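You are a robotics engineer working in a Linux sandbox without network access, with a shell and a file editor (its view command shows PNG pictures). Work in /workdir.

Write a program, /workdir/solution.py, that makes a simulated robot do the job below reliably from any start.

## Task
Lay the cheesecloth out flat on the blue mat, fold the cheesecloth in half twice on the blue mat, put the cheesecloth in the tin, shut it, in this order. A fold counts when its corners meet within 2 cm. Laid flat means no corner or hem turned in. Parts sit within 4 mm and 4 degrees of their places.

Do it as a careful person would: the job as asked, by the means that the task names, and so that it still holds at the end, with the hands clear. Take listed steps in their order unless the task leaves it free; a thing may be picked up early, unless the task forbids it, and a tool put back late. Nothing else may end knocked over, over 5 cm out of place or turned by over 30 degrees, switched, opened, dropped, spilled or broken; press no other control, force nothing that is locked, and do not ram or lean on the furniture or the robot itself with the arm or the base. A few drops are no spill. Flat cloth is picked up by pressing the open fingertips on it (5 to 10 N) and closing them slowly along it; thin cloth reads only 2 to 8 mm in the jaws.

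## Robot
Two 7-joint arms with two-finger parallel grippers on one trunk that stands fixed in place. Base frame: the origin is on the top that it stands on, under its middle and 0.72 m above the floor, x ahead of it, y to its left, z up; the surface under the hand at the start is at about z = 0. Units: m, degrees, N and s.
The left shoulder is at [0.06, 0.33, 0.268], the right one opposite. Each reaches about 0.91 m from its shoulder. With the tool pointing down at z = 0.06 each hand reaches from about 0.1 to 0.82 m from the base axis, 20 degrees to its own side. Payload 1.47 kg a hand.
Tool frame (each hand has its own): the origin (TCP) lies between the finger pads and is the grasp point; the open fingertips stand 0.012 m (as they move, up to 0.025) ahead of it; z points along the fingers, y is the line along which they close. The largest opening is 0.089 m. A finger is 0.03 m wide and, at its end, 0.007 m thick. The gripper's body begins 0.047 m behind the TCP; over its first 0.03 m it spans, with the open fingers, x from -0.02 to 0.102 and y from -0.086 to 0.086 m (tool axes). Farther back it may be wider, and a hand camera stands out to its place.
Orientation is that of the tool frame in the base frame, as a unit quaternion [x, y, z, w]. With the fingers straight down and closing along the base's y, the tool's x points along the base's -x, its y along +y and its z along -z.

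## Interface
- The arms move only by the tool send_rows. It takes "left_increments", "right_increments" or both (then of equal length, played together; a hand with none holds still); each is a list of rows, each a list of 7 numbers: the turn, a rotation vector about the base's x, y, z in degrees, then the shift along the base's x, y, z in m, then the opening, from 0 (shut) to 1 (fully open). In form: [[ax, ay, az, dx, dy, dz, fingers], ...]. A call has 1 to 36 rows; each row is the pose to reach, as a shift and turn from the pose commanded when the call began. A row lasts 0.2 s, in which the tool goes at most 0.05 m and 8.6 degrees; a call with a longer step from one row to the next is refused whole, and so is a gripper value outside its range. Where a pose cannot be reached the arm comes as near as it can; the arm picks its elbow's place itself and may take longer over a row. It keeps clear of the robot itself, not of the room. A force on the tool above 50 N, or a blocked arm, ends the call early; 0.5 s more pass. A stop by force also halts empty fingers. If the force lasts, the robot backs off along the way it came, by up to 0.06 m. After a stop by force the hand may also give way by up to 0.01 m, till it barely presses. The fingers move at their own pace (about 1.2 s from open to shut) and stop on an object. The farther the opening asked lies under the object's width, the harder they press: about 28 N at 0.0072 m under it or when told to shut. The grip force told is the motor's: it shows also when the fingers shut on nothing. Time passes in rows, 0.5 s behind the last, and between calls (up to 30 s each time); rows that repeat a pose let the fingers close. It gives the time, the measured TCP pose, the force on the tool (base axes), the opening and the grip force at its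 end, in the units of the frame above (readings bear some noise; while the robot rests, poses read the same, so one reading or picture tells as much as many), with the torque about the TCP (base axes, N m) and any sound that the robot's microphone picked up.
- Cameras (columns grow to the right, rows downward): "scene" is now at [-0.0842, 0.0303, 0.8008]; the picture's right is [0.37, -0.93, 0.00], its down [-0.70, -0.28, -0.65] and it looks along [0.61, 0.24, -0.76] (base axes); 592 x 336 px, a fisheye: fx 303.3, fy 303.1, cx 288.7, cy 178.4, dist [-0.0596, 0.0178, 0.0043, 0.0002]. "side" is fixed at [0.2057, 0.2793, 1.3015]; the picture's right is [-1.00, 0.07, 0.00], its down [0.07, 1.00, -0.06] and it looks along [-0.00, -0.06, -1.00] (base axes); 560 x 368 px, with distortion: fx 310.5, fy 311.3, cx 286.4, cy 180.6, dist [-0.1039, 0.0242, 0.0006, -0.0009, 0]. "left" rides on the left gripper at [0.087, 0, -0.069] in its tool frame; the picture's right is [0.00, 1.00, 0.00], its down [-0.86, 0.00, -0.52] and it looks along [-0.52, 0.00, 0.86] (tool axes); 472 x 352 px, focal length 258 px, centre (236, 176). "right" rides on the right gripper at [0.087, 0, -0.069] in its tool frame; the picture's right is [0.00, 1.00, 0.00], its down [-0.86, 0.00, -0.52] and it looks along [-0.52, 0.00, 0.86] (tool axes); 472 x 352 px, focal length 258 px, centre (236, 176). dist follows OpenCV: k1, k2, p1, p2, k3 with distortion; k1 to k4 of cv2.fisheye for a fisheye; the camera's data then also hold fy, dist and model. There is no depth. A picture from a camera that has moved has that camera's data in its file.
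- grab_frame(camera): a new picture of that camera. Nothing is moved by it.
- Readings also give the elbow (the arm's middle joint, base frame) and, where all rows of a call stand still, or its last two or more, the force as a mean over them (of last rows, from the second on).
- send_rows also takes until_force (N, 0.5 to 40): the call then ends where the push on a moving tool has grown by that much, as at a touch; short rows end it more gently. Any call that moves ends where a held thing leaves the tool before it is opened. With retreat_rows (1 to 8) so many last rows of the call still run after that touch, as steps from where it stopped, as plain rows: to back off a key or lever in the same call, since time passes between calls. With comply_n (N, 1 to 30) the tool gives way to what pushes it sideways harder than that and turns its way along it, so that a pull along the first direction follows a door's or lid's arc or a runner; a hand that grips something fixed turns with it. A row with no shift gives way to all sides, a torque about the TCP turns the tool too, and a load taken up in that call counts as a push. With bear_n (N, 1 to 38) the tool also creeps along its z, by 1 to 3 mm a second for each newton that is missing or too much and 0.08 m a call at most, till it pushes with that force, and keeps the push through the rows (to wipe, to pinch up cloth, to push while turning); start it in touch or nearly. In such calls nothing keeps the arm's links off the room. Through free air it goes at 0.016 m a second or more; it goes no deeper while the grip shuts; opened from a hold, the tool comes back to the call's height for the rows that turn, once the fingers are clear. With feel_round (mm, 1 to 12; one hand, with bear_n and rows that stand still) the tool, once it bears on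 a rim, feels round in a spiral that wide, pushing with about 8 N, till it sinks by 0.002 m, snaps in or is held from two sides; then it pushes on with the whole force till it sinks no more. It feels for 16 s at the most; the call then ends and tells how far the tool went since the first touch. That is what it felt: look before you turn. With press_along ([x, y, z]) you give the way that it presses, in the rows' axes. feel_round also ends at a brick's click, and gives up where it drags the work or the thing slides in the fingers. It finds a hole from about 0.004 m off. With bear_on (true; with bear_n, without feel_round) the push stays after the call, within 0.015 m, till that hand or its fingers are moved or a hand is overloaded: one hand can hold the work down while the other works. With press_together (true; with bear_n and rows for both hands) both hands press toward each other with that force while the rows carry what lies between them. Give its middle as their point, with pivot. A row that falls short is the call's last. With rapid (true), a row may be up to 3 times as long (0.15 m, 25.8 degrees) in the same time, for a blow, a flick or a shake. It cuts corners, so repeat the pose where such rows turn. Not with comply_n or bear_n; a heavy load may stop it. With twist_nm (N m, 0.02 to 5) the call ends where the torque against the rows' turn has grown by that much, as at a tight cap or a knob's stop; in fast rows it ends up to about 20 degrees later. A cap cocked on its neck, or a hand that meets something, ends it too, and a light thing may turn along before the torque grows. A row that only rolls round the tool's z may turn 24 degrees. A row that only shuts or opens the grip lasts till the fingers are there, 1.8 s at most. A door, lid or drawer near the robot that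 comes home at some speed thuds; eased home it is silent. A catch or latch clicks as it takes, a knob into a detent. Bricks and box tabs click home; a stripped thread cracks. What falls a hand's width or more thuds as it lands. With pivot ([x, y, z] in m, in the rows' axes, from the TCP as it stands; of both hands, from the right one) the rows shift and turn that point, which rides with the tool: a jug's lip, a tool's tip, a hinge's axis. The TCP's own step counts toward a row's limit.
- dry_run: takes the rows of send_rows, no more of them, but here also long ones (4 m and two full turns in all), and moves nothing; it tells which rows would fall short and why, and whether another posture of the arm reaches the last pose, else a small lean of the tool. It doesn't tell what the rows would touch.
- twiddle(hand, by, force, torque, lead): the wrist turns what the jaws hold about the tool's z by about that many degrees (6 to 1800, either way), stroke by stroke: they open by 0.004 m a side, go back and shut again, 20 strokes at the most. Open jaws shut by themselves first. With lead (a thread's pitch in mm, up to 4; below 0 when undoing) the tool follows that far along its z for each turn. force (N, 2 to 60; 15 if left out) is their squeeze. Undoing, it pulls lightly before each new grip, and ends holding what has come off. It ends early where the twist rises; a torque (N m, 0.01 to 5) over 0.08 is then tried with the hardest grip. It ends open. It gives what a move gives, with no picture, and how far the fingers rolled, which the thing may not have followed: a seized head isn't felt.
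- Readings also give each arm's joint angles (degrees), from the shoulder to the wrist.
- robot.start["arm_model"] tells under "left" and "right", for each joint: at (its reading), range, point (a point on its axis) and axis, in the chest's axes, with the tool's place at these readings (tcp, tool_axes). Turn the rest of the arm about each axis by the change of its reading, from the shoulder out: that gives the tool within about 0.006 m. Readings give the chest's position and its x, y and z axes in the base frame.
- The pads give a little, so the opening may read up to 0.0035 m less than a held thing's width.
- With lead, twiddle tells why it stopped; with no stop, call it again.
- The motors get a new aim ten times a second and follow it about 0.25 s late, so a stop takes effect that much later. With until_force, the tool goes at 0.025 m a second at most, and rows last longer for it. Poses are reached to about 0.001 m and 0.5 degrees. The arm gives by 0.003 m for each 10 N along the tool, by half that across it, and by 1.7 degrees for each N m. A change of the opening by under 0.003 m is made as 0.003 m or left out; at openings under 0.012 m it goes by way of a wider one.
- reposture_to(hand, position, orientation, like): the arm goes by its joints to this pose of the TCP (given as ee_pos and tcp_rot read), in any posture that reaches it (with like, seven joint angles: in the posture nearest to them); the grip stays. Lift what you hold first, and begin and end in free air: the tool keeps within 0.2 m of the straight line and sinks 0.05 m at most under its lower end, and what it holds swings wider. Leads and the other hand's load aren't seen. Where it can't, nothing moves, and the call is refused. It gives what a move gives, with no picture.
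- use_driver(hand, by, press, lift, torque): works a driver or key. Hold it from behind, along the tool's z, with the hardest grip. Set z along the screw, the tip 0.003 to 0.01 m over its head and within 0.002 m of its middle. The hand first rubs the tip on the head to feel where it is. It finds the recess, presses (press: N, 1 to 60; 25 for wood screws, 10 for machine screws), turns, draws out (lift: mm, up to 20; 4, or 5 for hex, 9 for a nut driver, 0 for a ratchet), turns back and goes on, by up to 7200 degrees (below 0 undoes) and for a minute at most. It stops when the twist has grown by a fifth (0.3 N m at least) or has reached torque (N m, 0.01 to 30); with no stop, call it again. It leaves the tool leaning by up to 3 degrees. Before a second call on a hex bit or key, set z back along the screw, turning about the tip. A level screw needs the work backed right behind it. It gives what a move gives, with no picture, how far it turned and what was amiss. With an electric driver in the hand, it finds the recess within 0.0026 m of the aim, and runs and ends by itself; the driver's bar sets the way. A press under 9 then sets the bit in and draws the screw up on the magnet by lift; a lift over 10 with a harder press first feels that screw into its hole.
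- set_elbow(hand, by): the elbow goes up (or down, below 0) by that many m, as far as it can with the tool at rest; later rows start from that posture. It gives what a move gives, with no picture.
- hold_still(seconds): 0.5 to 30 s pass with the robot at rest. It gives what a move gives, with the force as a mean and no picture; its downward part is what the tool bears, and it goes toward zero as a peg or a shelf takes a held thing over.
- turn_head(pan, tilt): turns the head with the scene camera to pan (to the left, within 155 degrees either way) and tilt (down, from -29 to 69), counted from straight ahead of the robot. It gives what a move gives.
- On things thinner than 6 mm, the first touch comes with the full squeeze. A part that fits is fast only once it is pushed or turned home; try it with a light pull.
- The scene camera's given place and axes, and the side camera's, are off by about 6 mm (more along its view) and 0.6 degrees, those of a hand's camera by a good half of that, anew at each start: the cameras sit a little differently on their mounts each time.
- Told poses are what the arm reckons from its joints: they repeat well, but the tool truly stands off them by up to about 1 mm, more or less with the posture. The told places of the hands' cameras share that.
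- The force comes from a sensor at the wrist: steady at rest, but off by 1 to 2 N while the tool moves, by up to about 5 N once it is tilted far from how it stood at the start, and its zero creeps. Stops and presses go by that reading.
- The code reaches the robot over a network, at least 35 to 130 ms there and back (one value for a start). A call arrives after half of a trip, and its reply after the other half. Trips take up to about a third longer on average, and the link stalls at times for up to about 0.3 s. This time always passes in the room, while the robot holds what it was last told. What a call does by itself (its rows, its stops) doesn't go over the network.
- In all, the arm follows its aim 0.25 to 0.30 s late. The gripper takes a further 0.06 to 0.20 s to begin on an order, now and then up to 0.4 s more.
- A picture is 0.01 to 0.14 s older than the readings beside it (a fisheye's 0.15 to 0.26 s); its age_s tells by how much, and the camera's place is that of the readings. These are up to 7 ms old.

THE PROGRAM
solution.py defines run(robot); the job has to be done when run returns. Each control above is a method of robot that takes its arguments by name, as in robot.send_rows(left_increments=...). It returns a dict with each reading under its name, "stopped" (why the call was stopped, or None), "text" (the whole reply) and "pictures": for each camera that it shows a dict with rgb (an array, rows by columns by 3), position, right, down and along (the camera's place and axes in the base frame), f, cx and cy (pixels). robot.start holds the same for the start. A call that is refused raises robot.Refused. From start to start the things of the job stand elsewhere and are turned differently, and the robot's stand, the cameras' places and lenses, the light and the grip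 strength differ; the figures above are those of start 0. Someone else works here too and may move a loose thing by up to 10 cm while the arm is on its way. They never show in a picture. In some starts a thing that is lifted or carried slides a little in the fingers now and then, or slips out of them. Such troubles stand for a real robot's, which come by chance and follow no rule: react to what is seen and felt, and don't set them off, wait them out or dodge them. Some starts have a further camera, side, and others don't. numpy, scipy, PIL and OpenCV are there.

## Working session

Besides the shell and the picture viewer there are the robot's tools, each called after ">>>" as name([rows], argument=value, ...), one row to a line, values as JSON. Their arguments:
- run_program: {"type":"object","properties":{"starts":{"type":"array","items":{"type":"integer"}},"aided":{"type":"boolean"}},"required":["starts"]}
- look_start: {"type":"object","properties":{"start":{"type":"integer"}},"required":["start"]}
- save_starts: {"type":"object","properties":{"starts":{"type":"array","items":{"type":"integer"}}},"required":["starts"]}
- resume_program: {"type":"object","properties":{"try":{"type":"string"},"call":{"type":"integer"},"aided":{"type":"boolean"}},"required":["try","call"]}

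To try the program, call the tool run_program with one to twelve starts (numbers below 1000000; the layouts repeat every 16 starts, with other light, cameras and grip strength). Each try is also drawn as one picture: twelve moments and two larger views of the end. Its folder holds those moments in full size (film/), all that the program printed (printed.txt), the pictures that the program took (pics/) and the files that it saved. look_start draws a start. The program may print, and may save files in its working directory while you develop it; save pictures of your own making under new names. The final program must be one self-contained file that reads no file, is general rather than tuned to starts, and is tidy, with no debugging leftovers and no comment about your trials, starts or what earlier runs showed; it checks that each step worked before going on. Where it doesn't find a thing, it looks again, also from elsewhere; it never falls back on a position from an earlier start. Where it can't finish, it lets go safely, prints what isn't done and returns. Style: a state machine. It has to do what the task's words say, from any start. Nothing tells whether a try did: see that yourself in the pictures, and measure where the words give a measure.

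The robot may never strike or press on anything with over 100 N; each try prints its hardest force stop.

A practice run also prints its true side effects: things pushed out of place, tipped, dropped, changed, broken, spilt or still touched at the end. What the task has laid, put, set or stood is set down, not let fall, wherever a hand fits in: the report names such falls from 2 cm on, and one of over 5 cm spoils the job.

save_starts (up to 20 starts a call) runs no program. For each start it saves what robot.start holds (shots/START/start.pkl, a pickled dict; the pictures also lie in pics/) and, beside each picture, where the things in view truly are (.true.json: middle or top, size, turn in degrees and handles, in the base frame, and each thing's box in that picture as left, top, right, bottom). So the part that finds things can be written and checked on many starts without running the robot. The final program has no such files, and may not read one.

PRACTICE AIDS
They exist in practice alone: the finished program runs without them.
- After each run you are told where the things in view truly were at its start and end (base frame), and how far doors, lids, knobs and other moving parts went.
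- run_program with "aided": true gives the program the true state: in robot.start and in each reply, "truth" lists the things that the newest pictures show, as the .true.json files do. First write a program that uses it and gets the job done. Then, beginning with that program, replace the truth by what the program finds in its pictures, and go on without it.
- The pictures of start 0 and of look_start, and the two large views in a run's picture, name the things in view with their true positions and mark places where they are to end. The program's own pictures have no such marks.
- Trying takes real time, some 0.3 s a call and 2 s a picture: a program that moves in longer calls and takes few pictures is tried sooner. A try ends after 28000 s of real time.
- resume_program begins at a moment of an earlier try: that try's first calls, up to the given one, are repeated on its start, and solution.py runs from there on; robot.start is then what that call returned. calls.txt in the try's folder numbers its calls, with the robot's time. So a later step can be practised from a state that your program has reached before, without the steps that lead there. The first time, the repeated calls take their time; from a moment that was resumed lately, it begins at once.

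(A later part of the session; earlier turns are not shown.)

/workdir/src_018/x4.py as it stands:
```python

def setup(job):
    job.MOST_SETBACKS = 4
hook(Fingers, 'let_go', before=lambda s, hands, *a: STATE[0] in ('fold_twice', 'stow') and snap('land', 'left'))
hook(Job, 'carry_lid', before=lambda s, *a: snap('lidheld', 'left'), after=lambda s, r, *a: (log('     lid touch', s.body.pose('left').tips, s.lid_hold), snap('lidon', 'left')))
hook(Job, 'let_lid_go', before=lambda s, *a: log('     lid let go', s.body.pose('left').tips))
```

```bash
cd /workdir; sed -n 330,610p src/d_job.py; cat src/z_dev.py src/x4.py src/z_resume.py
```

```text
        body, fingers, edge_x = self.body, self.fingers, self.scene.edge_x
        start, end, y, yaws = max(0.175, edge_x - 0.31), edge_x - 0.025, self.aside(), self.facing_yaws()
        span = length(body.pose('left').tips - body.pose('right').tips) - 0.015
        fingers.carry(fingers.abreast(start, y, 0.26, span, yaws), wait=2)
        fingers.carry(fingers.abreast(start + 0.16, y, 0.07, span, yaws), fingers.abreast(end, y, 0.012, span, yaws), speed=0.15)
        fingers.let_go(['left'])
        return self.take_side_corner

    def take_side_corner(self):
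        held = self.body.pose('right').tips[:2]
        self.take_second('left', held + [-0.15, 0.17], [-180, -135, -225], lambda cloth: Spot.at_corner(cloth.corner_toward(unit(180)), 0))
        return self.lay

    def lay(self):
        """With two neighbouring corners held: lets the cloth hang, then draws it over the table's edge onto the mat."""
        body, fingers, scene, ahead = self.body, self.fingers, self.scene, unit(0)
        y, drop = scene.mat_low[1] + 0.175, CLOTH_SIDE - 0.02
        end, beyond = scene.mat_high[0] - 0.022 - drop, scene.edge_x + 0.04
        yaws = {h: fingers.yaw_for(h, -45 * sign, (0.25, y + 0.11 * sign), (beyond, y + 0.11 * sign)) for h, sign in SIDES.items()}
        here = {hand: body.pose(hand) for hand in HANDS}
        span = min(length(here['left'].tips - here['right'].tips), CLOTH_SIDE - 0.11)
        hang = fingers.abreast(scene.edge_x - 0.08, y - 0.05, 0.29, span, yaws, ahead)
        fingers.carry({h: body.eased(h, (2 * here[h].tips + hang[h].tips) / 3 + 0.06 * UP, (2 * here[h].yaw + yaws[h]) / 3)
                       for h in HANDS}, hang)
        span = fingers.stretch(0.10) - 0.006
        if abs(span - HEM_SPAN) > 0.025:
            raise Setback('the hands do not hold the ends of one hem')

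        ends = {'left': max(end, SHOULDER['left'][0] + 0.102), 'right': max(end, SHOULDER['left'][0] + 0.09)}

        def at(x, z):
            return {h: body.eased(h, [x[h] if isinstance(x, dict) else x, y + sign * span / 2, z], yaws[h], ahead) for h, sign in SIDES.items()}

        def short_of(distance, z):
            return at({h: ends[h] + distance for h in HANDS}, z)

        fingers.carry(at(beyond, drop + 0.035), at(beyond, drop - 0.035), wait=2)
        fingers.carry(at(scene.edge_x - 0.07, 0.11), short_of(0.08, 0.045), short_of(0.02, 0.028), speed=0.12)
        fingers.carry(short_of(0.0, MAT_TOP + 0.006), speed=0.05)
        fingers.rub({h: unit(90) * sign * PINCH * JAW / 2 for h, sign in SIDES.items()}, 0.0, PINCH, 3)
        body.withdraw(HANDS)
        self.stage, self.cloth_at = LAID, np.array([ends['left'] + drop / 2, y])
        return self.assess

    # ---- folding

    def fold_once(self):
        """Lifts the cloth by its middle line, so that both halves hang together, and lays them down one on the other."""
        fingers, scene, ahead = self.fingers, self.scene, unit(0)
        tips = self.square_tips()
        middles = {h: tips[far] + direction(tips[near] - tips[far]) * 0.146 for h, near, far in (('left', 0, 3), ('right', 1, 2))}
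        across = direction(middles['left'] - middles['right'])
        along = unit(heading(across) - 90)
        self.body.park('right')
        if not fingers.pinch({h: Spot(self.cloth.rim(middles[h], sign * across) - sign * across * PINCH_IN, along, -90, heading(along))
                              for h, sign in SIDES.items()}):
            raise Setback('a hem was missed')
        self.stage, y = FOLDED_ONCE, scene.mat_low[1] + 0.18
        x, middle_x = min(scene.mat_high[0], 0.47) + 0.06, max(tips[:, 0].mean(), 0.3)
        yaws = {h: fingers.yaw_for(h, 0, (middle_x, y + 0.14 * sign), (x, y + 0.14 * sign)) for h, sign in SIDES.items()}
        fingers.carry(fingers.abreast(middle_x, y, 0.16, CLOTH_SIDE - 0.03, yaws, ahead), speed=0.12)
        span = fingers.stretch(0.05) - 0.008
        fingers.carry(fingers.abreast(x, y, 0.155, span, yaws, ahead), wait=2)
        fingers.carry(*(fingers.abreast(x - back, y, z, span, yaws, ahead) for back, z in ((0.06, 0.105), (0.16, 0.04), (0.2, 0.015))),
                      speed=0.1)
        fingers.let_go(HANDS)
        self.cloth_at = np.array([x - 0.145, y])
        return self.assess

    def fold_twice(self):
        """Turns the strip's right end over onto its left end: the right hand takes its near corner, the left its far one.
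        The hands lean apart, which keeps the right wrist clear of the left forearm."""
        body, fingers, scene, box, take = self.body, self.fingers, self.scene, self.cloth.box(), STRIP_TAKE
        along = unit(90 + wrap(box.yaw - 90, 180))
        ahead = unit(heading(along) - 90)

        def by_corner(cloth, near, end, side):
            return cloth.rim(cloth.rim(near - 0.025 * end, side) - 0.019 * side, end)

        right_end, left_end = self.cloth.rim(box.middle, -along), self.cloth.rim(box.middle, along)
        body.go('left', body.eased('left', [*(left_end + 0.1 * ahead), 0.12], -180))
        fingers.scoop('right', by_corner(self.cloth, right_end, -along, -ahead), along, take, 3.5, 0)
        first = body.pose('right')
        fingers.carry({'right': Pose.tips_at(first.tips + 0.008 * UP, first.yaw, 13 * ahead + 8 * along)}, turn=25)
        source = fingers.scoop('left', by_corner(self.cloth, right_end, -along, ahead), along, take, 3.5, -180)
        down = {hand: body.pose(hand) for hand in HANDS}
        start, beside = down['left'].tips[:2], (first.tips - down['left'].tips)[:2] @ ahead * ahead

        def at(place, z, left_pitch, right_pitch):
            return {'left': Pose.tips_at([*place, z], down['left'].yaw, left_pitch * along - 8 * ahead),
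                    'right': Pose.tips_at([*(place + beside), z], down['right'].yaw, right_pitch * along + 11 * ahead)}

        fingers.carry(at(start + 0.005 * along, 0.025, 0, 8), at(start + 0.05 * along, 0.065, -3, 8), speed=0.1)
        if fingers.left_lying('left', source, along):
            print('LEFT LYING')
        self.stage = FOLDED_TWICE
        target = by_corner(self.cloth, left_end, along, ahead)
        fingers.carry(at((start + target - take * along) / 2, 0.095, -12, 8), at(target - (take + 0.06) * along, 0.075, -20, 4), speed=0.1)
        cloth = scene.cloth('left', scene.camera('left'))
        if cloth is not None and length(by_corner(cloth, target, along, ahead) - target) < 0.03:
            target = by_corner(cloth, target, along, ahead)
        fingers.carry(at(target - (take + 0.012) * along, 0.04, -22, 4), at(target - take * along, 0.017, -22, 4), speed=0.08, wait=1)
        fingers.turn_down('right', along, 0.022, 10)
        here = body.pose('right')
        body.move({'right': [here.moved([0, -0.005, 0.035]), here.moved([0, -0.2, 0.08])]})
        fingers.turn_down('left', along, 0.018, 15)
        body.withdraw(['left'])
        self.cloth_at = target - along * CLOTH_SIDE / 4 - ahead * 0.055
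        return self.assess

    # ---- the tin

    def stow(self):
        """Takes the packet by its four loose corners, so that none can shift, and lays it down along the tin's diagonal."""
        body, fingers, scene, box = self.body, self.fingers, self.scene, self.cloth.box()
        tin = self.tin = scene.find_tin(self.tin)
        out, drop = unit(wrap(box.yaw, 90) + 45), CLOTH_SIDE / math.sqrt(2) + 0.005 - PACKET_TAKE
        tip = fingers.scoop('left', self.cloth.rim(box.corner_toward(out), out), -out, PACKET_TAKE, 6, -225)
        here, diagonal = body.pose('left'), unit(tin.yaw + 45)

        def raised(back, z):
            return {'left': body.eased('left', [*(here.tips[:2] - out * back), z], here.yaw)}

        def over_tin(offset, z):
            return {'left': body.eased('left', [*(tin.middle + diagonal * offset), z], here.yaw + wrap(heading(diagonal) - heading(out)), spare=0.4)}

        fingers.carry(raised(0.005, 0.025), raised(0.04, 0.07), speed=0.1)
        if fingers.left_lying('left', tip, -out):
            print('LEFT LYING')
        fingers.carry(raised(0.1, drop + 0.08), speed=0.1)
        fingers.carry(over_tin(-0.1, drop + 0.08), speed=0.12, wait=3)
        scene.camera('left')
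        fingers.carry(over_tin(-0.1, drop + 0.025), over_tin(-0.06, drop - 0.025), over_tin(0.025, 0.075), over_tin(0.06, 0.04),
                      over_tin(0.078, 0.014), speed=0.08, wait=1)
        fingers.turn_down('left', diagonal)
        body.withdraw(['left'])
        return self.check_stowed

    def check_stowed(self):
        scene = self.scene
        tin = self.tin = scene.find_tin(self.tin)
        cloth = scene.cloth_in_tin(scene.camera('left'), tin)
        inside = cloth and np.abs((cloth.edge - tin.middle) @ np.array([unit(tin.yaw), unit(tin.yaw + 90)]).T).max() < TIN_SIDE / 2
        if not inside:
            self.stage = HEAP
            raise Setback('the packet does not lie folded in the tin')
        self.stage = STOWED
        return self.take_lid

    def fetch_back(self):
        """Brings a cloth that lies badly in or on the tin back to the table."""
        body, fingers, scene = self.body, self.fingers, self.scene
        self.stage = HEAP
        body.park('right')
        tin = self.tin = scene.find_tin(self.tin)
        cloth = scene.cloth_in_tin(scene.camera('left'), tin)
        if cloth is None:
            raise Setback('the cloth is not in sight')
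        place = tin.middle + np.clip(cloth.middle - tin.middle, -0.04, 0.04)
        if not fingers.pinch({'left': Spot(place, unit(tin.yaw + 90), -180, 0)}):
            raise Setback('the cloth was missed')
        self.cloth_at = np.array([scene.edge_x - 0.17, scene.mat_low[1] + 0.05])
        fingers.carry(*({'left': body.eased('left', p, -180)} for p in ([*place, 0.33], [*self.cloth_at, 0.33], [*self.cloth_at, 0.03])))
        fingers.let_go(['left'])
        return self.assess

    def take_lid(self):
        """Feels down to the lid astride its handle and grips that."""
        body, scene = self.body, self.scene
        lid = self.lid = scene.find_lid(self.lid)
        yaw = -155 + wrap(lid.yaw + 155, 180)
        pose = body.eased('left', [*lid.middle, lid.top], yaw, unit(yaw), spare=0.1)
        body.hover({'left': pose}, 0.45, 0.06)
        bars = scene.bars(scene.shelf_view(scene.camera('left'), lid.top + 0.02))
        if not any(abs(cross(bar.middle - lid.middle, unit(lid.yaw))) < 0.006 and length(bar.middle - lid.middle) < 0.02 for bar in bars):
            raise Setback('the lid is not where it was')
        body.move({'left': pose.moved(0.012 * UP)}, speed=0.1)
        if not body.move({'left': pose.moved(-0.016 * UP)}, speed=0.02, until_force=4):
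            raise Setback('the lid was not felt')
        body.move({'left': body.pose('left').moved(0.005 * UP)})
        body.set_grips({'left': 0.0})
        if not 0.006 < body.gap('left') < 0.02:
            body.set_grips({'left': 0.45})
            raise Setback('the handle was missed')
        if length(lid.middle - self.tin.middle) > TIN_SIDE:
            lid.top = LID_TOP
            self.lid_place = Box(lid.middle, yaw, LID_SIDE, LID_SIDE, LID_TOP)
        self.lid_hold = body.pose('left').tips[2] - lid.top, pose.lean @ unit(yaw)
        return self.shut

    def lid_pose(self, middle, yaw, top):
        """The pose that has the held lid level at that place."""
        above, lean = self.lid_hold
        return Pose.tips_at([*middle, top + above], yaw, unit(yaw) * lean)

    def carry_lid(self, middle, yaw, top):
        """Takes the lid over the tin's rim to a place and lowers it till it touches."""
        body, here, high = self.body, self.body.pose('left'), LID_SHUT + 0.04
        between = (here.tips[:2] + middle) / 2 + [0, 0.12 * length(here.tips[:2] - middle)]
        body.move({'left': [self.lid_pose(here.tips[:2], here.yaw, high), self.lid_pose(between, (here.yaw + yaw) / 2, high),
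                            self.lid_pose(middle, yaw, high), self.lid_pose(middle, yaw, top + 0.024)]}, speed=0.12)
        if body.gap('left') < 0.006:
            raise Setback('the lid has slipped out')
        body.move({'left': self.lid_pose(middle, yaw, top - 0.008)}, speed=0.02, until_force=6)

    def let_lid_go(self):
        self.body.set_grips({'left': 0.45})
        self.lid_hold = None
        self.body.withdraw(['left'])

    def shut(self):
        body, tin = self.body, self.tin
        yaw = (-90 if body.pose('left').yaw > -200 else -270) + tin.yaw
        self.carry_lid(tin.middle, yaw, LID_SHUT)
        seated = self.lid_pose(tin.middle, yaw, LID_SHUT + 0.004).pos[2]
        if body.pose('left').pos[2] > seated:
            body.call('send_rows', left_increments=[[0] * 7] * 5, bear_n=12, feel_round=8)
        if body.pose('left').pos[2] > seated:
            raise Setback('the lid does not go down on the tin')
        self.let_lid_go()
        return self.check_shut

    def check_shut(self):
        lid = self.lid = self.scene.find_lid(self.tin)
        if length(lid.middle - self.tin.middle) > 0.005 or abs(wrap(lid.yaw - self.tin.yaw, 90)) > 3 or lid.top > LID_SHUT + 0.006:
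            raise Setback('the lid does not sit on the tin')
        self.stage = SHUT
        print('The cloth lies folded in the shut tin.')
        return None

    # ---- setbacks

    def free_hands(self):
        """Sets down what the hands hold and lifts them clear."""
        body, fingers = self.body, self.fingers
        holding = [hand for hand in HANDS if fingers.holds(hand)]
        for hand in HANDS:
            if hand not in holding and body.pose(hand).tips[2] < 0.12:
                body.withdraw([hand])
        if self.lid_hold:
            if holding:
                self.carry_lid(self.lid_place.middle, self.lid_place.yaw, LID_TOP)
                self.lid = self.lid_place
            self.let_lid_go()
        elif holding:
            for hand in set(HANDS) - set(holding):
                if body.pose(hand).tips[2] > 0.05:
                    body.park(hand)
            here = {hand: body.pose(hand) for hand in holding}
            middle = np.mean([pose.tips for pose in here.values()], axis=0)
            low = middle[2] < 0.04 and middle[0] < self.scene.edge_x and middle[1] < self.scene.mat_high[1]
            place = middle[:2] if low else np.array([self.scene.edge_x - 0.16, np.clip(middle[1], -0.1, self.scene.mat_low[1] + 0.15)])
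            heights = [0.015] if low else [max(middle[2], 0.2), 0.03]
            body.move({h: [body.eased(h, [*(p.tips[:2] - middle[:2] + place), z], p.yaw) for z in heights] for h, p in here.items()},
                      may_lean=True)
            self.cloth_at = place
            fingers.let_go(holding, 0.45)

    def recover(self):
        self.free_hands()
        if not self.surveyed:
            return self.survey
        if self.stage < STOWED:
            return self.assess
        covered = self.lid is not None and length(self.lid.middle - self.tin.middle) < TIN_SIDE
        return self.take_lid if covered else self.check_stowed

    def give_up(self):
        try:
            self.free_hands()
        except Setback as setback:
            print(f'give_up: {setback}')
            self.body.set_grips(dict.fromkeys(HANDS, 0.5))
        print('Not done: ' + ', '.join(STEPS[self.stage:]))
        return None


def run(robot):
    Job(robot).run()


import time, pickle, os, traceback, builtins, re, functools
np.set_printoptions(precision=4, suppress=True, linewidth=200)
T0 = time.time()
def log(*a):
    with open('log.txt', 'a') as F: builtins.print(*a, file=F)
def print(*a):
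    log('PRINT', *a); builtins.print(*a)
def start_no(): return int(re.search(r'start(\d+)', os.getcwd()).group(1))
def truth(body, name, key=None):
    for t in body.now.get('truth') or []:
        if t['name'] == name and (key is None or key in t): return t
STATE = ['']
_call = Body.call
_n = [0]
def call(self, control, **a):
    t = self.now['time']
    r = _call(self, control, **a)
    extra = [l[:200] for l in r['text'].split('\n') if l and not l.startswith(('time', 'left_', 'right_', 'chest', 'head', 'right joints', 'left joints', 'taken', 'hardest', 'stops so'))]
    who = '<'.join(f.name for f in traceback.extract_stack()[-2:-8:-1] if f.name not in ('play', '<module>', 'wrapped', 'run'))
    with open('moves.txt', 'a') as F:
        builtins.print(f"{self.now['time']:.1f} +{self.now['time']-t:.1f} {control} {who}", *[f"| {h[0]} {self.pose(h).tips} {self.pose(h).yaw:.0f} {self.pose(h).lean.round(0)} g{self.gap(h)*1e3:.1f} J{np.array(self.joints(h)).round(0).astype(int).tolist()} F{self.now[h+'_ft_force']}" for h in HANDS if h + '_increments' in a or a.get('hand') == h], *extra, file=F)
    if extra and control != 'dry_run' and 'as much as was asked' not in str(extra): log(f"{self.now['time']:.1f} note", extra)
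    if control == 'grab_frame':
        _n[0] += 1
        job = JOB[0]
        extra = dict(mount=job.scene.mount.get(a['camera']), wood=job.scene.wood.get(a['camera']), edge_x=job.scene.edge_x, mat=(job.scene.mat_low, job.scene.mat_high))
        pickle.dump((r['pictures'][a['camera']], {k: v for k, v in self.now.items() if k not in ('pictures', 'arm_model')}, extra), open(f"p{_n[0]:03d}_{STATE[0]}_{a['camera']}.pkl", 'wb'))
        c = truth(self, 'cheesecloth') or {}
        l, t = truth(self, 'tin lid') or {}, truth(self, 'tin', 'centre') or {}
        if STATE[0] in ('take_lid', 'shut', 'check_shut') or 'lid' in STATE[0]: log(f"{self.now['time']:.1f} pic {_n[0]} {STATE[0]} lid {l.get('centre')} {l.get('yaw')} {l.get('tilt')} tin {t.get('centre')} {t.get('yaw')}")
        elif STATE[0] != 'survey': log(f"{self.now['time']:.1f} pic {_n[0]} {STATE[0]} own {c.get('own_corners')} open {c.get('lies_open')} top {c.get('top_z')}")
    return r
Body.call = call
JOB = [None]
Corner.__repr__ = lambda s: f'C({s.tip} ang {s.angle:.0f} out {heading(s.out):.0f} run {s.runs[0]*1e3:.0f},{s.runs[1]*1e3:.0f} sc {s.score:.2f})'
Box.__repr__ = lambda s: f'B({s.middle} yaw {s.yaw:.1f} {s.length:.4f} x {s.width:.4f} top {s.top:.4f})'
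def hook(cls, name, before=None, after=None):
    f = getattr(cls, name)
    @functools.wraps(f)
    def wrapped(self, *a, **k):
        if before: before(self, *a)
        r = f(self, *a, **k)
        if after: after(self, r, *a)
        return r
    setattr(cls, name, wrapped)
def snap(tag, cam):
    s = STATE[0]; STATE[0] = tag; JOB[0].body.picture(cam); STATE[0] = s
for _name in ('survey assess take_heap draw_out take_trailing_corner halve take_side_corner lay smooth fold_once fold_twice stow check_stowed fetch_back take_lid shut check_shut recover give_up').split():
    def _b(self, _name=_name): STATE[0] = _name; log(f"{self.body.now['time']:.1f} == {_name} (stage {self.stage}; call {len(open('moves.txt').readlines()) if os.path.exists('moves.txt') else 0})")
    if hasattr(Job, _name): hook(Job, _name, _b)
def _cloth(self, c, *a):
    if c is None: return log('     no cloth')
    b = c.box(); y = wrap(b.yaw, 90); tips = np.array([c.tip_toward(unit(y + t)) for t in (135, -135, -45, 45)])
    log(f'     {b} fill {c.area/b.length/b.width:.3f} sight {c.in_sight.mean():.2f} sides {np.linalg.norm(tips - np.roll(tips, 1, 0), axis=1).round(3)}')
    if JOB[0].stage == HEAP:
        for x in c.corners[:3]: log('    ', x)
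hook(Scene, 'cloth', after=_cloth); hook(Scene, 'cloth_in_tin', after=_cloth)
hook(Scene, 'calibrate', after=lambda s, r, h, *a: log('     calib', h, r, (s.mount[h][:3] * 1e3).round(1), np.degrees(s.mount[h][3:]).round(2), 'wood', round(s.wood[h], 3), 'edge', s.edge_x))
hook(Scene, 'spot_tin', after=lambda s, r, *a: log('     tin', r)); hook(Scene, 'spot_lid', after=lambda s, r, *a: log('     lid', r))
hook(Fingers, 'stretch', after=lambda s, r, *a: log(f'     span {r:.3f}'))
hook(Fingers, 'pinch', after=lambda s, r, spots: log('     pinch', {h: s.body.gap(h) for h in spots}))
hook(Fingers, 'scoop', after=lambda s, r, h, *a: log('     scoop', s.body.gap(h), h, r))
hook(Body, 'apart', after=lambda s, r, rows: (lambda m: m < 0.05 and log(f'     room {m:.3f}'))(min(l.room_to(r_) for l, r_ in zip(*(rows.get(h, [s.pose(h)] * len(next(iter(rows.values())))) for h in HANDS)))))
hook(Job, '__init__', after=lambda s, r, *a: (JOB.__setitem__(0, s), setup(s)))
_run = run
def run(robot):
    try: _run(robot)
    except Exception: log(traceback.format_exc()); print(traceback.format_exc()[-400:])
    print(STATE, round(time.time() - T0))

def setup(job):
    job.MOST_SETBACKS = 2
hook(Fingers, 'turn_down', before=lambda s, hand, *a: snap('land', hand), after=lambda s, r, hand, *a: snap('freed', hand))
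hook(Job, 'carry_lid', before=lambda s, *a: snap('lidheld', 'left'), after=lambda s, r, *a: (log('     lid touch', s.body.pose('left').tips, s.lid_hold), snap('lidon', 'left')))
hook(Job, 'let_lid_go', before=lambda s, *a: log('     lid let go', s.body.pose('left').tips))

import glob
def resumed(robot, tag):
    """fills in what a resumed start lacks; gives the saved calibration"""
    n = start_no(); first = pickle.load(open(f'/workdir/shots/{n if os.path.exists(f"/workdir/shots/{n}") else n % 16}/start.pkl', 'rb'))
    pk = {f: pickle.load(open(f, 'rb')) for f in sorted(glob.glob(f'/workdir/runs/{tag}_start{n}/p0*.pkl')) if 'survey' not in f}
    t = robot.start.get('time')
    now = min((p[1] for p in pk.values()), key=lambda x: abs(x['time'] - t))
    for k, v in {**first, **now}.items(): robot.start.setdefault(k, v)
    job = Job(robot); s = job.scene
    for f, p in pk.items():
        h = f[:-4].split('_')[-1]; s.mount[h], s.wood[h], s.edge_x, (s.mat_low, s.mat_high) = p[2]['mount'], p[2]['wood'], p[2]['edge_x'], p[2]['mat']
    job.surveyed = True; job.body.elbow_limit = s.mat_high[0] - 0.58
    job.cloth_at = np.array(truth(job.body, 'cheesecloth')['centre'][:2]) if truth(job.body, 'cheesecloth') else (s.mat_low + s.mat_high) / 2
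    return job
def spread(body):
    c = np.array(truth(body, 'cheesecloth')['own_corners']); d = np.linalg.norm(c[:, None] - c, axis=2).max()
    return f'spread {d*1e3:.0f} rel {((c - c[c[:, 2].argmin()]) * 1e3).round().astype(int).tolist()}'
```

```bash
cd /workdir; ls runs | tail -30; cat dev/seq.py; python3 dev/seq.py runs/020_*; cat src/x5.py src/x6.py
```

```text
014_start2
014_start3
014_start4
014_start5
014_start6
015_start2
015_start3
015_start4
015_start5
015_start6
015_start7
018_start101
018_start102
018_start104
018_start105
018_start106
018_start107
018_start108
018_start109
018_start110
018_start111
018_start112
018_start113
019_start113
020_start113
020_start114
020_start116
020_start118
020_start125
020_start126
import sys,re,glob,numpy as np
for d in sys.argv[1:]:
    out=[]; st=''
    for l in open(d+'/log.txt'):
        m=re.match(r'[\d.]+ == (\w+) \(stage (\d); call (\d+)',l)
        if m:
            st=m[1]; stage=int(m[2]); a={'take_heap':'\n   H','draw_out':'d','take_trailing_corner':'T','halve':'hv','take_side_corner':'S','lay':'L','smooth':'sm','fold_once':'F1','fold_twice':'F2','stow':'ST','check_stowed':'cs','take_lid':'lid','shut':'shut','fetch_back':'FB'}.get(st)
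            if a: out.append(a+(f'@{m[3]}' if st in('take_heap','lay','fold_once','fold_twice','stow','take_lid') else ''))
            first=True; continue
        if l.startswith('     span'): out.append('s'+l.split()[1][2:])
        elif l.startswith('     pinch'): out.append('p'+'/'.join('%.0f'%(float(x)*1e4) for x in re.findall(r': ([\d.e-]+)',l)))
        elif l.startswith('     scoop'): out.append('sc%.0f'%(float(l.split()[1])*1e4))
        elif l.startswith('PRINT') and ':' in l: out.append('!'+l.split(': ',1)[1].strip()[:28]+'!')
        m=re.match(r'[\d.]+ pic (\d+) (\w+) own (\[\[.*\]\]) open ([\d.]+)',l)
        if m and m[2] in('assess','check_stowed') and first and stage>0:
            first=False; c=np.array(eval(m[3]))[:,:2]; D=np.linalg.norm(c[:,None]-c,axis=2); s=np.sort(D[np.triu_indices(4,1)])
            out.append(f'[{m[1]}:'+(f'open {m[4]}' if stage==1 else f'{s[0]*1e3:.0f},{s[1]*1e3:.0f}' if stage==2 else f'{s[-1]*1e3:.0f}')+']')
    print(d[5:],' '.join(out))
020_start113 
   H@21 p29 d T p32 s324 d T p29 s322 d T p29 s359 hv S p32 L@73 s213 [14:open 0.99] !the cloth does not lie as it! 
   H@90 p29 d T p29 s363 hv S p29 L@120 s213 [20:open 0.99] F1@133 p23/29 s270 [22:27,43] !the cloth does not lie as it! !lay the cloth out flat, fold!
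020_start114 
   H@21 p27 d T p27 s363 hv S p24 L@46 s212 [12:open 1.0] F1@58 p27/24 s269 [13:1,8] F2@75 sc111 sc41 [22:160] ST@103 sc51 cs [29:185] !the packet does not lie fold! 
   H@133 p0 !the heap was missed! !lay the cloth out flat, fold!
020_start116 
   H@21 p27 d T p27 s341 hv S p27 L@46 s213 [12:open 1.0] F1@57 p27/27 s281 [13:1,6] F2@74 sc39 sc23 [22:34] !the cloth does not lie as it! 
   H@105 p20 d T p27 s278 d T p27 s341 hv S p23 L@146 s212 [27:open 1.0] F1@156 p27/27 s282 [28:8,10] F2@174 sc47 sc74 [37:28] ST@202 sc47 cs [44:31] lid@223 shut
020_start118 
   H@23 p29 d T p29 s361 hv S p29 L@48 s213 [13:open 1.0] F1@59 p29/25 s279 [14:4,9] F2@77 sc36 sc68 [23:41] !the cloth does not lie as it! 
   H@108 p61 d T !reposture_to was refused: it! !lay the cloth out flat, fold!
020_start125 
   H@21 p29 d T p29 s360 hv S p31 L@46 s213 [12:open 1.0] F1@58 p29/29 s278 [13:1,9] F2@75 sc96 sc60 [22:30] ST@103 sc44 cs [29:14] lid@124 shut !stopped in row 5 (left hand)! cs [34:14] lid@141 shut !the lid does not go down on ! !shut the tin!
020_start126 
   H@21 p27 d T p27 s361 hv S p27 L@46 s213 [12:open 0.98] F1@58 p27/27 s281 [13:3,7] F2@75 sc33 sc27 [22:30] ST@103 sc45 cs [29:28] lid@124 shut

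SETS = [(0.030, 7, 4, 1), (0.030, 15, 3, 1), (0.021, 15, 4, 1), (0.040, 10, 3, 1), (0.030, 10, 4, 0.5), (0.021, 7, 10, 1), (0.025, 15, 0, 1), (0.03, 7, 8, 1)]
def scoop(self, hand, edge, inward, take, layers):
    body = self.body; take, force, tilt, anchor = (take, *JOB[0].par[1:]); width = take + 0.006; thickness = 0.0018 + 0.0008 * layers
    if layers == 4: tilt = math.degrees(math.asin(0.0045 / (take + 0.007)))
    yaw = self.jaw_yaw(hand, edge, inward, -150)
    astride = lambda edge: Pose.tips_at([*(edge + inward * (take - width / 2)), MAT_TOP + thickness + 0.003], yaw, inward * tilt)
    body.hover({hand: astride(edge)}, width / JAW)
    cloth = self.scene.cloth(hand, self.scene.camera(hand))
    pose = astride(cloth.rim(edge, -inward))
    body.move({hand: [pose.moved(0.03 * UP), pose]}, speed=0.1)
    shares = [0, 0, 0, *(s for s in np.linspace(0, 1, max(5, round(width / 0.004)) + 1)[1:-1] if width * (1 - s) > 0.0125), 1, 1, 1]
    body.call('send_rows', bear_n=force, **{hand + '_increments': [[0, 0, 0, *(inward * anchor * width / 2 * s).tolist(), 0, float(width / JAW * (1 - s))] for s in shares]})
    body.grip[hand] = 0.0
    self.down, self.width = body.pose(hand), width
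    body.move({hand: self.down.moved(0.045 * UP + np.r_[inward * 0.012, 0])})
    o = np.array(truth(body, 'cheesecloth')['own_corners']) if False else None
    snap('scooped', hand)
    o = np.array(truth(body, 'cheesecloth')['own_corners']); o = o[np.argsort(np.linalg.norm(o[:, :2] - edge, axis=1))[:2]]
    log('TEST', layers, (take, force, round(tilt), anchor), 'gap', body.gap(hand), 'z', self.down.tips[2].round(4), 'corners in', ((o[:, :2] - edge) @ inward).round(3), 'up', o[:, 2])
Fingers.scoop = scoop
_fold_twice = Job.fold_twice
def fold_twice(self):
    k = ORDER.index(start_no()); body = self.body
    for i in range(4):
        self.par = SETS[(k * 4 + i + (k // 2) * 3) % 8]
        box = self.cloth.box(); along = unit(90 + wrap(box.yaw - 90, 180))
        try:
            self.fingers.scoop('left', self.cloth.rim(box.middle + [0.02 if i % 2 else -0.005, 0], along), -along, self.par[0], 2)
            body.move({'left': self.fingers.down.moved(0.003 * UP)}, speed=0.1)
            self.fingers.rub({'left': along * self.fingers.width * 0.5}, 0.0, self.fingers.width / JAW, 4)
            body.withdraw(['left'])
        except Setback as e: log('TESTFAIL', e); self.free_hands()
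    self.cloth = self.find_cloth()
    self.par = SETS[[0, 1, 2, 3, 4, 7][k]]; self.take2 = self.par[0]
    _fold_twice(self)
    self.cloth = self.find_cloth()
    self.par = (0, 10, 0, 1)
    return self.stow
Job.fold_twice = fold_twice
ORDER = [6, 7, 2, 3, 4, 5]
def setup(job):
    job.MOST_SETBACKS = 2
    job.take4, job.side4 = [(0.03, 0), (0.04, 0), (0.03, 90), (0.035, 0), (0.04, 90), (0.025, 0)][ORDER.index(start_no())]
hook(Fingers, 'let_go', before=lambda s, hands, *a: STATE[0] in ('fold_twice', 'stow') and snap('land', 'left'))
hook(Job, 'carry_lid', before=lambda s, *a: snap('lidheld', 'left'), after=lambda s, r, *a: (log('     lid touch', s.body.pose('left').tips, s.lid_hold), snap('lidon', 'left')))
hook(Job, 'let_lid_go', before=lambda s, *a: log('     lid let go', s.body.pose('left').tips))
exec(open('/workdir/src/z_resume.py').read())
def setup(job): pass
LEFT_LYING = -1
def cycle(job, take, tilt, into_tin):
    body, fingers, scene = job.body, job.fingers, job.scene
    cloth = job.cloth = job.find_cloth(); box = cloth.box(); log('RES before', spread(body))
    if into_tin: tin = scene.find_tin()
    along = unit(wrap(box.yaw, 90) + 90)
    fingers.scoop('left', cloth.rim(box.middle, -along), along, take, tilt)
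    here, drop = body.pose('left'), CLOTH_SIDE / 2 + 0.004 - take
    fingers.carry({'left': body.eased('left', [*(here.tips[:2] + along * 0.05), drop + 0.09], here.yaw)}, speed=0.1, wait=3)
    snap('hang', 'left'); log('RES hang', take, tilt, body.gap('left'), spread(body))
    middle, way = (tin.middle, unit(tin.yaw + 90)) if into_tin else (np.array([scene.mat_high[0] - 0.11, scene.mat_low[1] + 0.2]), unit(90))
    def at(offset, z): return {'left': body.eased('left', [*(middle + way * offset), z], here.yaw + wrap(heading(way) - heading(along)), spare=0.4)}
    end = 0.078 - drop
    if into_tin:
        fingers.carry(at(0.15, drop + 0.09), at(0.15, drop + 0.025), speed=0.12, wait=2)
        fingers.carry(at(0.05, drop + 0.015), at(end + 0.035, 0.07), at(end + 0.01, 0.04), at(end, 0.014), speed=0.08)
    else:
        fingers.carry(at(0.14, drop + 0.02), speed=0.12, wait=2)
        fingers.carry(at(0.09, drop - 0.03), at(end + 0.03, 0.035), at(end, 0.014), speed=0.1)
    snap('land', 'left')
    fingers.let_go(['left'], 0.4, -way)
    job.cloth_at = middle
def _run(robot):
    job = resumed(robot, '018'); job.stage = FOLDED_TWICE; STATE[0] = 'x'
    for take, tilt in ((0.035, 4), (0.03, 6), (0.04, 2)): cycle(job, take, tilt, False)
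    cycle(job, 0.035, 4, True)
    job.check_stowed(); log('RES tin', spread(job.body))
    os.system('grep RES log.txt >> printed.txt')
```

```bash
cd /workdir; cat runs/020_start125/log.txt | cut -c1-260 | head -120; cat dev/mock.py; cat dev/mont.py
```

```text
0.0 == survey (stage 0; call 0)
     calib right (array([ 0.0855, -0.051 ]), array([0.465 , 0.3483])) [-0.5  0.5  1.6] [0.26 0.   0.06] wood -0.328 edge None
     calib left (array([ 0.0855, -0.0508]), array([0.4646, 0.3482])) [-3.3  0.2 -4.2] [ 0.06 -0.05  0.19] wood -0.344 edge 0.49908056932152306
30.9 == assess (stage 0; call 18)
35.9 pic 9 assess own [[0.155, -0.244, 0.003], [0.156, -0.139, 0.001], [0.166, -0.095, 0.001], [0.389, -0.193, 0.002]] open 0.36 top 0.057
     B([ 0.2557 -0.1646] yaw 10.9 0.2477 x 0.1713 top 0.0000) fill 0.716 sight 1.00 sides [0.184 0.163 0.225 0.087]
     C([ 0.3889 -0.1933] ang 92 out -14 run 61,103 sc 0.99)
     C([ 0.1633 -0.1023] ang 83 out 164 run 18,27 sc 0.43)
     C([ 0.1724 -0.2635] ang 125 out -113 run 42,22 sc 0.02)
35.9 == take_heap (stage 0; call 21)
     pinch {'right': 0.0029}
52.4 == draw_out (stage 0; call 26)
60.0 == take_trailing_corner (stage 0; call 28)
63.1 pic 10 take_trailing_corner own [[0.335, -0.152, 0.001], [0.255, 0.013, 0.004], [0.461, -0.157, 0.001], [0.341, -0.343, 0.012]] open 0.46 top 0.039
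     B([ 0.327  -0.1437] yaw 143.5 0.3003 x 0.2175 top 0.0000) fill 0.535 sight 0.77 sides [0.267 0.054 0.309 0.177]
     C([ 0.4629 -0.1609] ang 86 out -25 run 80,24 sc 0.64)
     C([0.2544 0.0151] ang 81 out 119 run 57,123 sc 0.48)
     pinch {'left': 0.0029}
     span 0.360
79.3 == halve (stage 0; call 36)
88.1 == take_side_corner (stage 0; call 40)
90.1 pic 11 take_side_corner own [[0.274, -0.11, 0.001], [0.444, 0.122, 0.004], [0.344, -0.058, 0.002], [0.473, -0.27, 0.001]] open 0.58 top 0.025
     B([ 0.4309 -0.119 ] yaw 139.3 0.2836 x 0.1900 top 0.0000) fill 0.712 sight 0.57 sides [0.157 0.188 0.25  0.204]
     C([ 0.2756 -0.1103] ang 91 out -173 run 256,195 sc 1.00)
     C([ 0.4645 -0.2734] ang 67 out -117 run 30,16 sc 0.10)
     pinch {'left': 0.0031}
102.3 == lay (stage 0; call 46)
     room 0.043
     span 0.213
120.4 == assess (stage 1; call 53)
128.0 pic 12 assess own [[0.151, 0.273, 0.005], [0.446, 0.273, 0.004], [0.446, -0.021, 0.006], [0.153, -0.02, 0.004]] open 1.0 top 0.01
     B([0.3001 0.1262] yaw 179.8 0.3011 x 0.2953 top 0.0000) fill 0.979 sight 1.00 sides [0.292 0.291 0.29  0.292]
128.0 == fold_once (stage 1; call 58)
     pinch {'left': 0.0029, 'right': 0.0029}
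     span 0.278
163.0 == assess (stage 2; call 70)
170.1 pic 13 assess own [[0.452, 0.281, 0.004], [0.453, 0.281, 0.006], [0.458, -0.014, 0.006], [0.45, -0.017, 0.004]] open 0.52 top 0.017
     B([0.382  0.1315] yaw 90.4 0.3041 x 0.1541 top 0.0000) fill 0.968 sight 1.00 sides [0.146 0.303 0.149 0.294]
170.1 == fold_twice (stage 2; call 75)
176.4 pic 14 fold_twice own [[0.452, 0.281, 0.004], [0.453, 0.281, 0.006], [0.458, -0.014, 0.006], [0.45, -0.017, 0.004]] open 0.52 top 0.017
     B([0.3915 0.104 ] yaw 90.0 0.2420 x 0.1510 top 0.0000) fill 0.691 sight 0.52 sides [0.162 0.168 0.146 0.239]
     scoop 0.0096 right [ 0.3251 -0.0161]
185.0 pic 15 fold_twice own [[0.452, 0.281, 0.004], [0.453, 0.28, 0.005], [0.45, -0.014, 0.005], [0.447, -0.015, 0.004]] open 0.5 top 0.028
     B([0.376 0.112] yaw 90.0 0.2540 x 0.1640 top 0.0000) fill 0.660 sight 0.45 sides [0.177 0.226 0.121 0.176]
     scoop 0.006 left [ 0.4391 -0.015 ]
191.3 pic 16 fold_twice own [[0.456, 0.278, 0.004], [0.457, 0.277, 0.005], [0.45, 0.065, 0.067], [0.43, 0.05, 0.056]] open 0.41 top 0.079
     B([0.3742 0.1694] yaw 89.6 0.2442 x 0.1639 top 0.0000) fill 0.697 sight 0.52 sides [0.183 0.191 0.155 0.154]
193.7 pic 17 fold_twice own [[0.456, 0.278, 0.004], [0.457, 0.277, 0.005], [0.45, 0.195, 0.086], [0.429, 0.176, 0.074]] open 0.28 top 0.091
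     B([0.3753 0.1984] yaw 89.3 0.1656 x 0.1625 top 0.0000) fill 0.766 sight 0.72 sides [0.156 0.166 0.114 0.16 ]
195.8 pic 18 land own [[0.456, 0.28, 0.004], [0.457, 0.279, 0.005], [0.45, 0.252, 0.027], [0.43, 0.234, 0.021]] open 0.27 top 0.033
197.9 pic 19 freed own [[0.456, 0.281, 0.004], [0.457, 0.279, 0.005], [0.45, 0.252, 0.027], [0.43, 0.234, 0.021]] open 0.26 top 0.031
199.9 pic 20 land own [[0.456, 0.281, 0.004], [0.457, 0.279, 0.005], [0.45, 0.252, 0.027], [0.43, 0.234, 0.021]] open 0.26 top 0.031
202.8 pic 21 freed own [[0.457, 0.28, 0.004], [0.458, 0.279, 0.005], [0.451, 0.283, 0.011], [0.439, 0.256, 0.027]] open 0.26 top 0.03
204.0 == assess (stage 3; call 99)
210.0 pic 22 assess own [[0.457, 0.28, 0.004], [0.458, 0.279, 0.005], [0.451, 0.283, 0.011], [0.439, 0.256, 0.027]] open 0.26 top 0.03
     B([0.3782 0.2098] yaw 177.8 0.1574 x 0.1573 top 0.0000) fill 0.940 sight 1.00 sides [0.146 0.144 0.145 0.149]
210.0 == stow (stage 3; call 103)
213.1 pic 23 stow own [[0.457, 0.28, 0.004], [0.458, 0.279, 0.005], [0.451, 0.283, 0.011], [0.439, 0.256, 0.027]] open 0.26 top 0.03
     tin (B([0.3525 0.4882] yaw 0.0 0.2190 x 0.2160 top 0.0000), B([0.3526 0.4884] yaw 0.2 0.2169 x 0.2169 top 0.0000))
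216.9 pic 24 stow own [[0.457, 0.28, 0.004], [0.458, 0.279, 0.005], [0.451, 0.283, 0.011], [0.439, 0.256, 0.027]] open 0.26 top 0.03
     B([0.3743 0.2107] yaw 177.2 0.1640 x 0.1604 top 0.0000) fill 0.829 sight 0.61 sides [0.159 0.116 0.142 0.15 ]
     scoop 0.0044 left [0.4543 0.28  ]
222.8 pic 25 stow own [[0.397, 0.225, 0.063], [0.399, 0.223, 0.066], [0.393, 0.228, 0.071], [0.4, 0.221, 0.089]] open 0.2 top 0.089
     B([0.3785 0.1924] yaw 175.9 0.1582 x 0.1151 top 0.0000) fill 0.753 sight 0.78 sides [0.147 0.109 0.136 0.058]
229.2 pic 26 stow own [[0.284, 0.417, 0.255], [0.287, 0.415, 0.257], [0.282, 0.421, 0.262], [0.291, 0.414, 0.28]] open 0.12 top 0.28
234.5 pic 27 land own [[0.41, 0.543, 0.014], [0.412, 0.541, 0.016], [0.407, 0.546, 0.021], [0.413, 0.539, 0.04]] open 0.25 top 0.04
236.6 pic 28 freed own [[0.425, 0.556, 0.02], [0.43, 0.557, 0.017], [0.423, 0.564, 0.021], [0.425, 0.549, 0.036]] open 0.26 top 0.036
238.6 == check_stowed (stage 3; call 120)
242.3 pic 29 check_stowed own [[0.437, 0.562, 0.005], [0.436, 0.564, 0.005], [0.43, 0.572, 0.009], [0.431, 0.558, 0.027]] open 0.27 top 0.03
     tin (B([0.351  0.4882] yaw 0.0 0.2160 x 0.2160 top 0.0000), B([0.3512 0.488 ] yaw 0.0 0.2153 x 0.2153 top 0.0000))
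242.3 pic 30 check_stowed own [[0.437, 0.562, 0.005], [0.436, 0.564, 0.005], [0.43, 0.572, 0.009], [0.431, 0.558, 0.027]] open 0.27 top 0.03
     B([0.3672 0.4985] yaw 90.0 0.1530 x 0.1480 top 0.0000) fill 0.959 sight 1.00 sides [0.128 0.138 0.138 0.146]
242.3 == take_lid (stage 4; call 124)
245.6 pic 31 take_lid lid [0.044, 0.563, 0.02] 48.0 0 tin [0.352, 0.49, 0.025] 90.0
     lid (B([0.0439 0.5619] yaw 48.4 0.0815 x 0.0159 top 0.0000), B([0.0446 0.5616] yaw 48.4 0.2240 x 0.2240 top 0.0177))
249.6 pic 32 take_lid lid [0.044, 0.563, 0.02] 48.0 0 tin [0.352, 0.49, 0.025] 90.0
254.8 == shut (stage 4; call 133)
254.8 pic 33 lidheld lid [0.045, 0.562, 0.02] 48.0 0 tin [0.352, 0.49, 0.025] 90.0
256.4 note ['stopped in row 5 (left hand): the held thing left the tool; the commanded pose is now the measured one']
PRINT shut: stopped in row 5 (left hand): the held thing left the tool; the commanded pose is now the measured one
256.4 == recover (stage 4; call 135)
     lid let go [0.0608 0.562  0.1864]
260.4 == check_stowed (stage 4; call 138)
262.8 pic 34 check_stowed own [[0.437, 0.562, 0.005], [0.436, 0.564, 0.005], [0.43, 0.572, 0.009], [0.431, 0.558, 0.027]] open 0.27 top 0.03
     tin (B([0.3515 0.4897] yaw 0.0 0.2170 x 0.2130 top 0.0000), B([0.3518 0.4882] yaw 0.1 0.2163 x 0.2163 top 0.0000))
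262.8 pic 35 check_stowed own [[0.437, 0.562, 0.005], [0.436, 0.564, 0.005], [0.43, 0.572, 0.009], [0.431, 0.558, 0.027]] open 0.27 top 0.03
     B([0.368  0.4988] yaw 90.5 0.1522 x 0.1515 top 0.0000) fill 0.938 sight 1.00 sides [0.129 0.139 0.139 0.143]
262.8 == take_lid (stage 4; call 141)
265.2 pic 36 take_lid lid [0.045, 0.564, 0.02] 49.0 0 tin [0.352, 0.49, 0.025] 90.0
     lid (B([0.0446 0.5626] yaw 48.8 0.0812 x 0.0151 top 0.0000), B([0.0456 0.5632] yaw 48.7 0.2240 x 0.2240 top 0.0181))
267.1 pic 37 take_lid lid [0.045, 0.564, 0.02] 49.0 0 tin [0.352, 0.49, 0.025] 90.0
272.7 == shut (stage 4; call 149)
272.7 pic 38 lidheld lid [0.046, 0.563, 0.02] 49.0 0 tin [0.352, 0.49, 0.025] 90.0
     lid touch [0.3517 0.4887 0.0629] (np.float64(-0.0003998999497747853), np.float64(0.0))
279.4 pic 39 lidon lid [0.352, 0.489, 0.058] 90.0 0 tin [0.352, 0.49, 0.025] 90.0
296.7 note ['the left tool went since the first touch: [-0.006, 0.0016, -0.0017]']
PRINT shut: the lid does not go down on the tin
296.7 == give_up (stage 4; call 154)
296.7 pic 40 lidheld lid [0.346, 0.491, 0.058] 90.0 0 tin [0.348, 0.489, 0.025] 90.0
     lid touch [0.0454 0.5635 0.0232] (np.float64(-0.0003998999497747853), np.float64(0.0))
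303.1 pic 41 lidon lid [0.045, 0.564, 0.02] 49.0 0 tin [0.345, 0.488, 0.025] 90.0
     lid let go [0.0454 0.5635 0.0232]
PRINT Not done: shut the tin
PRINT ['give_up'] 968
"""kinematic stand-in for the robot: draws rough pictures, checks that the program runs"""
import sys,pickle,os,numpy as np,glob,json,types,cv2
from scipy.spatial.transform import Rotation
src=open('/workdir/solution.py').read()
mod=types.ModuleType('sol'); sys.modules['sol']=mod; G=mod.__dict__; exec(src,G)
n=int(sys.argv[1]); os.makedirs(f'/tmp/mock_start{n}',exist_ok=True); os.chdir(f'/tmp/mock_start{n}')
for f in glob.glob('*'): os.remove(f)
T={}
for f in glob.glob(f'/workdir/shots/{n%16}/pics/*.true.json'):
    for t in json.load(open(f))['things']: T.setdefault(t['name'],{}).update(t)
U=G['unit']; m=np.array(T['blue mat']['top'][:2]); far=m[0]+0.19
tin=m+[0.077,0.34]
LID={'c':np.array(T['tin lid']['centre'][:2]) if 'tin lid' in T else np.array([0.05,0.62]),'yaw':T.get('tin lid',{}).get('yaw',30),'top':0.018}
class R:
    class Refused(Exception): pass
    def __init__(s):
        s.start=pickle.load(open(f'/workdir/shots/{n%16}/start.pkl','rb')); s.start['truth']=[]
        s.now=dict(s.start); s.m={h:G['ArmModel'](h,s.start['arm_model'][h],np.array(s.start['chest position'])) for h in G['HANDS']}
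    def rep(s,dt,stopped=None): s.now['time']+=dt; return {**s.now,'text':'','stopped':stopped,'pictures':{}}
    def set(s,h,p,r,like=None):
        P=types.SimpleNamespace(pos=p,rot=r); s.now[h+'_joint angles']=s.m[h].solve(like or s.now[h+'_joint angles'],P,8)[0].tolist()
        s.now[h+'_ee_pos']=p.tolist(); s.now[h+'_tcp_rot']=r.as_quat().tolist()
    def send_rows(s,**a):
        st=G['STATE'][0]; stopped=None
        for h in G['HANDS']:
            rows=a.get(h+'_increments')
            if not rows: continue
            if 'until_force' in a: rows=rows[:max(1,len(rows)*(1 if st=='lay' else 2)//3)]; stopped='touch'
            assert len(rows)<=36; p0=np.array(s.now[h+'_ee_pos']); r0=Rotation.from_quat(s.now[h+'_tcp_rot']); last=(p0,r0)
            for row in rows:
                p,r=p0+row[3:6],Rotation.from_rotvec(row[:3],degrees=True)*r0
                assert np.linalg.norm(p-last[0])<=0.05 and np.degrees((r*last[1].inv()).magnitude())<=8.6 and 0<=row[6]<=1,row
                s.set(h,p,r); last=(p,r); s.now[h+'_finger_gap']=max(0.011 if st in('take_lid','shut') else 0.003,row[6]*0.0887)
            k=len(rows)
        return s.rep(k*0.2+0.6,stopped)
    def reposture_to(s,hand,position,orientation,like): s.set(hand,np.array(position),Rotation.from_quat(orientation),like); return s.rep(3)
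    def grab_frame(s,camera):
        r=s.rep(0.1); job=G['JOB'][0]; st=G['STATE'][0]
        rot=Rotation.from_quat(s.now[camera+'_tcp_rot']); cam=dict(position=np.array(s.now[camera+'_ee_pos'])+rot.apply([0.087,0,-0.069]),right=rot.apply([0,1,0]),down=rot.apply([-0.856,0,-0.517]),along=rot.apply([-0.517,0,0.856]),f=258.4,cx=236,cy=176)
        v,u=np.mgrid[:352*2,:472*2]; px=np.c_[u.ravel(),v.ravel()]/2-0.25; img=np.zeros((len(px),3),np.uint8); img[:]=(120,120,125)
        def poly(p,c,z=0.003):
            q=G['on_level'](cam,px,z); p=np.array(p); s_=np.array([G['cross'](b-a,q-a) for a,b in zip(p,np.roll(p,-1,0))])
            img[((s_>0).all(0)|(s_<0).all(0))]=c
        sq=np.array([[1,1],[-1,1],[-1,-1],[1,-1]]); rs=lambda c,y,a,b: c+(sq*[a,b])@np.array([U(y),U(y+90)])
        poly(rs([far+.03-1,0],0,1,2),(170,140,95),0); poly(m+sq*[0.19,0.2],(55,85,150))
        x=np.clip(far-0.12,0.32,0.38); A=np.array(T['cheesecloth']['own_corners'][3][:2]); d=G['heading'](A-T['cheesecloth']['centre'][:2])
        c=np.array([max(far-0.022-0.149,0.16+0.125),m[1]-0.025])
        shape={'take_trailing_corner':np.array([[x,-0.27],[x+0.09,0.0],[x,0.09],[x-0.09,0]]),
          'take_side_corner':np.array([[far,-0.21],[far,0.18],[far-0.21,-0.02]])}.get(st)
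        if shape is None: shape=[np.array([A,A+0.11*U(d+135),A+0.2*U(d+160),A+0.22*U(d+180),A+0.2*U(d+200),A+0.11*U(d+225)]),c+sq*0.149,[min(far,.47)-.088,c[1]]+sq*[0.077,0.149],[min(far,.47)-.088,c[1]+.075]+sq*0.076,0][min(job.stage,3)]
        intin=st in('check_stowed','take_lid','shut','check_shut')
        if not intin and not (st in('fold_twice','stow') and s.now['left_finger_gap']<0.01): poly(shape,(190,180,140),0.004)
        poly(tin+sq*0.107,(175,178,185),0.05)
        if intin: poly(tin+sq*0.076,(190,180,140),0.014)
        L=LID if st!='check_shut' else {'c':tin,'yaw':90,'top':0.053}
        poly(rs(L['c'],L['yaw'],.112,.112),(175,178,185),L['top']); poly(rs(L['c'],L['yaw'],.04,.007),(30,70,160),L['top']+0.02)
        cam['rgb']=cv2.resize(img.reshape(704,944,3),(472,352),interpolation=cv2.INTER_AREA); r['pictures']={camera:cam}
        return r
G['run'](R())
import sys, glob, pickle
from PIL import Image, ImageDraw
def mont(files, out, cols=3, scale=1.0):
    ims=[]
    for f in files:
        if f.endswith('.pkl'): im=Image.fromarray(pickle.load(open(f,'rb'))[0]['rgb'])
        else: im=Image.open(f).convert('RGB')
        if scale!=1: im=im.resize((int(im.width*scale),int(im.height*scale)),Image.LANCZOS)
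        ImageDraw.Draw(im).text((3,3),'/'.join(f.split('/')[-3:]).replace('runs/','').replace('pics/',''),fill=(255,0,0)); ims.append(im)
    w=max(i.width for i in ims); h=max(i.height for i in ims)
    cols=min(cols,len(ims))
    W=Image.new('RGB',(w*cols,h*((len(ims)+cols-1)//cols)))
    for i,im in enumerate(ims): W.paste(im,((i%cols)*w,(i//cols)*h))
    W.save(out)
if __name__=='__main__':
    mont(sys.argv[4:], sys.argv[1], int(sys.argv[2]), float(sys.argv[3]))
```

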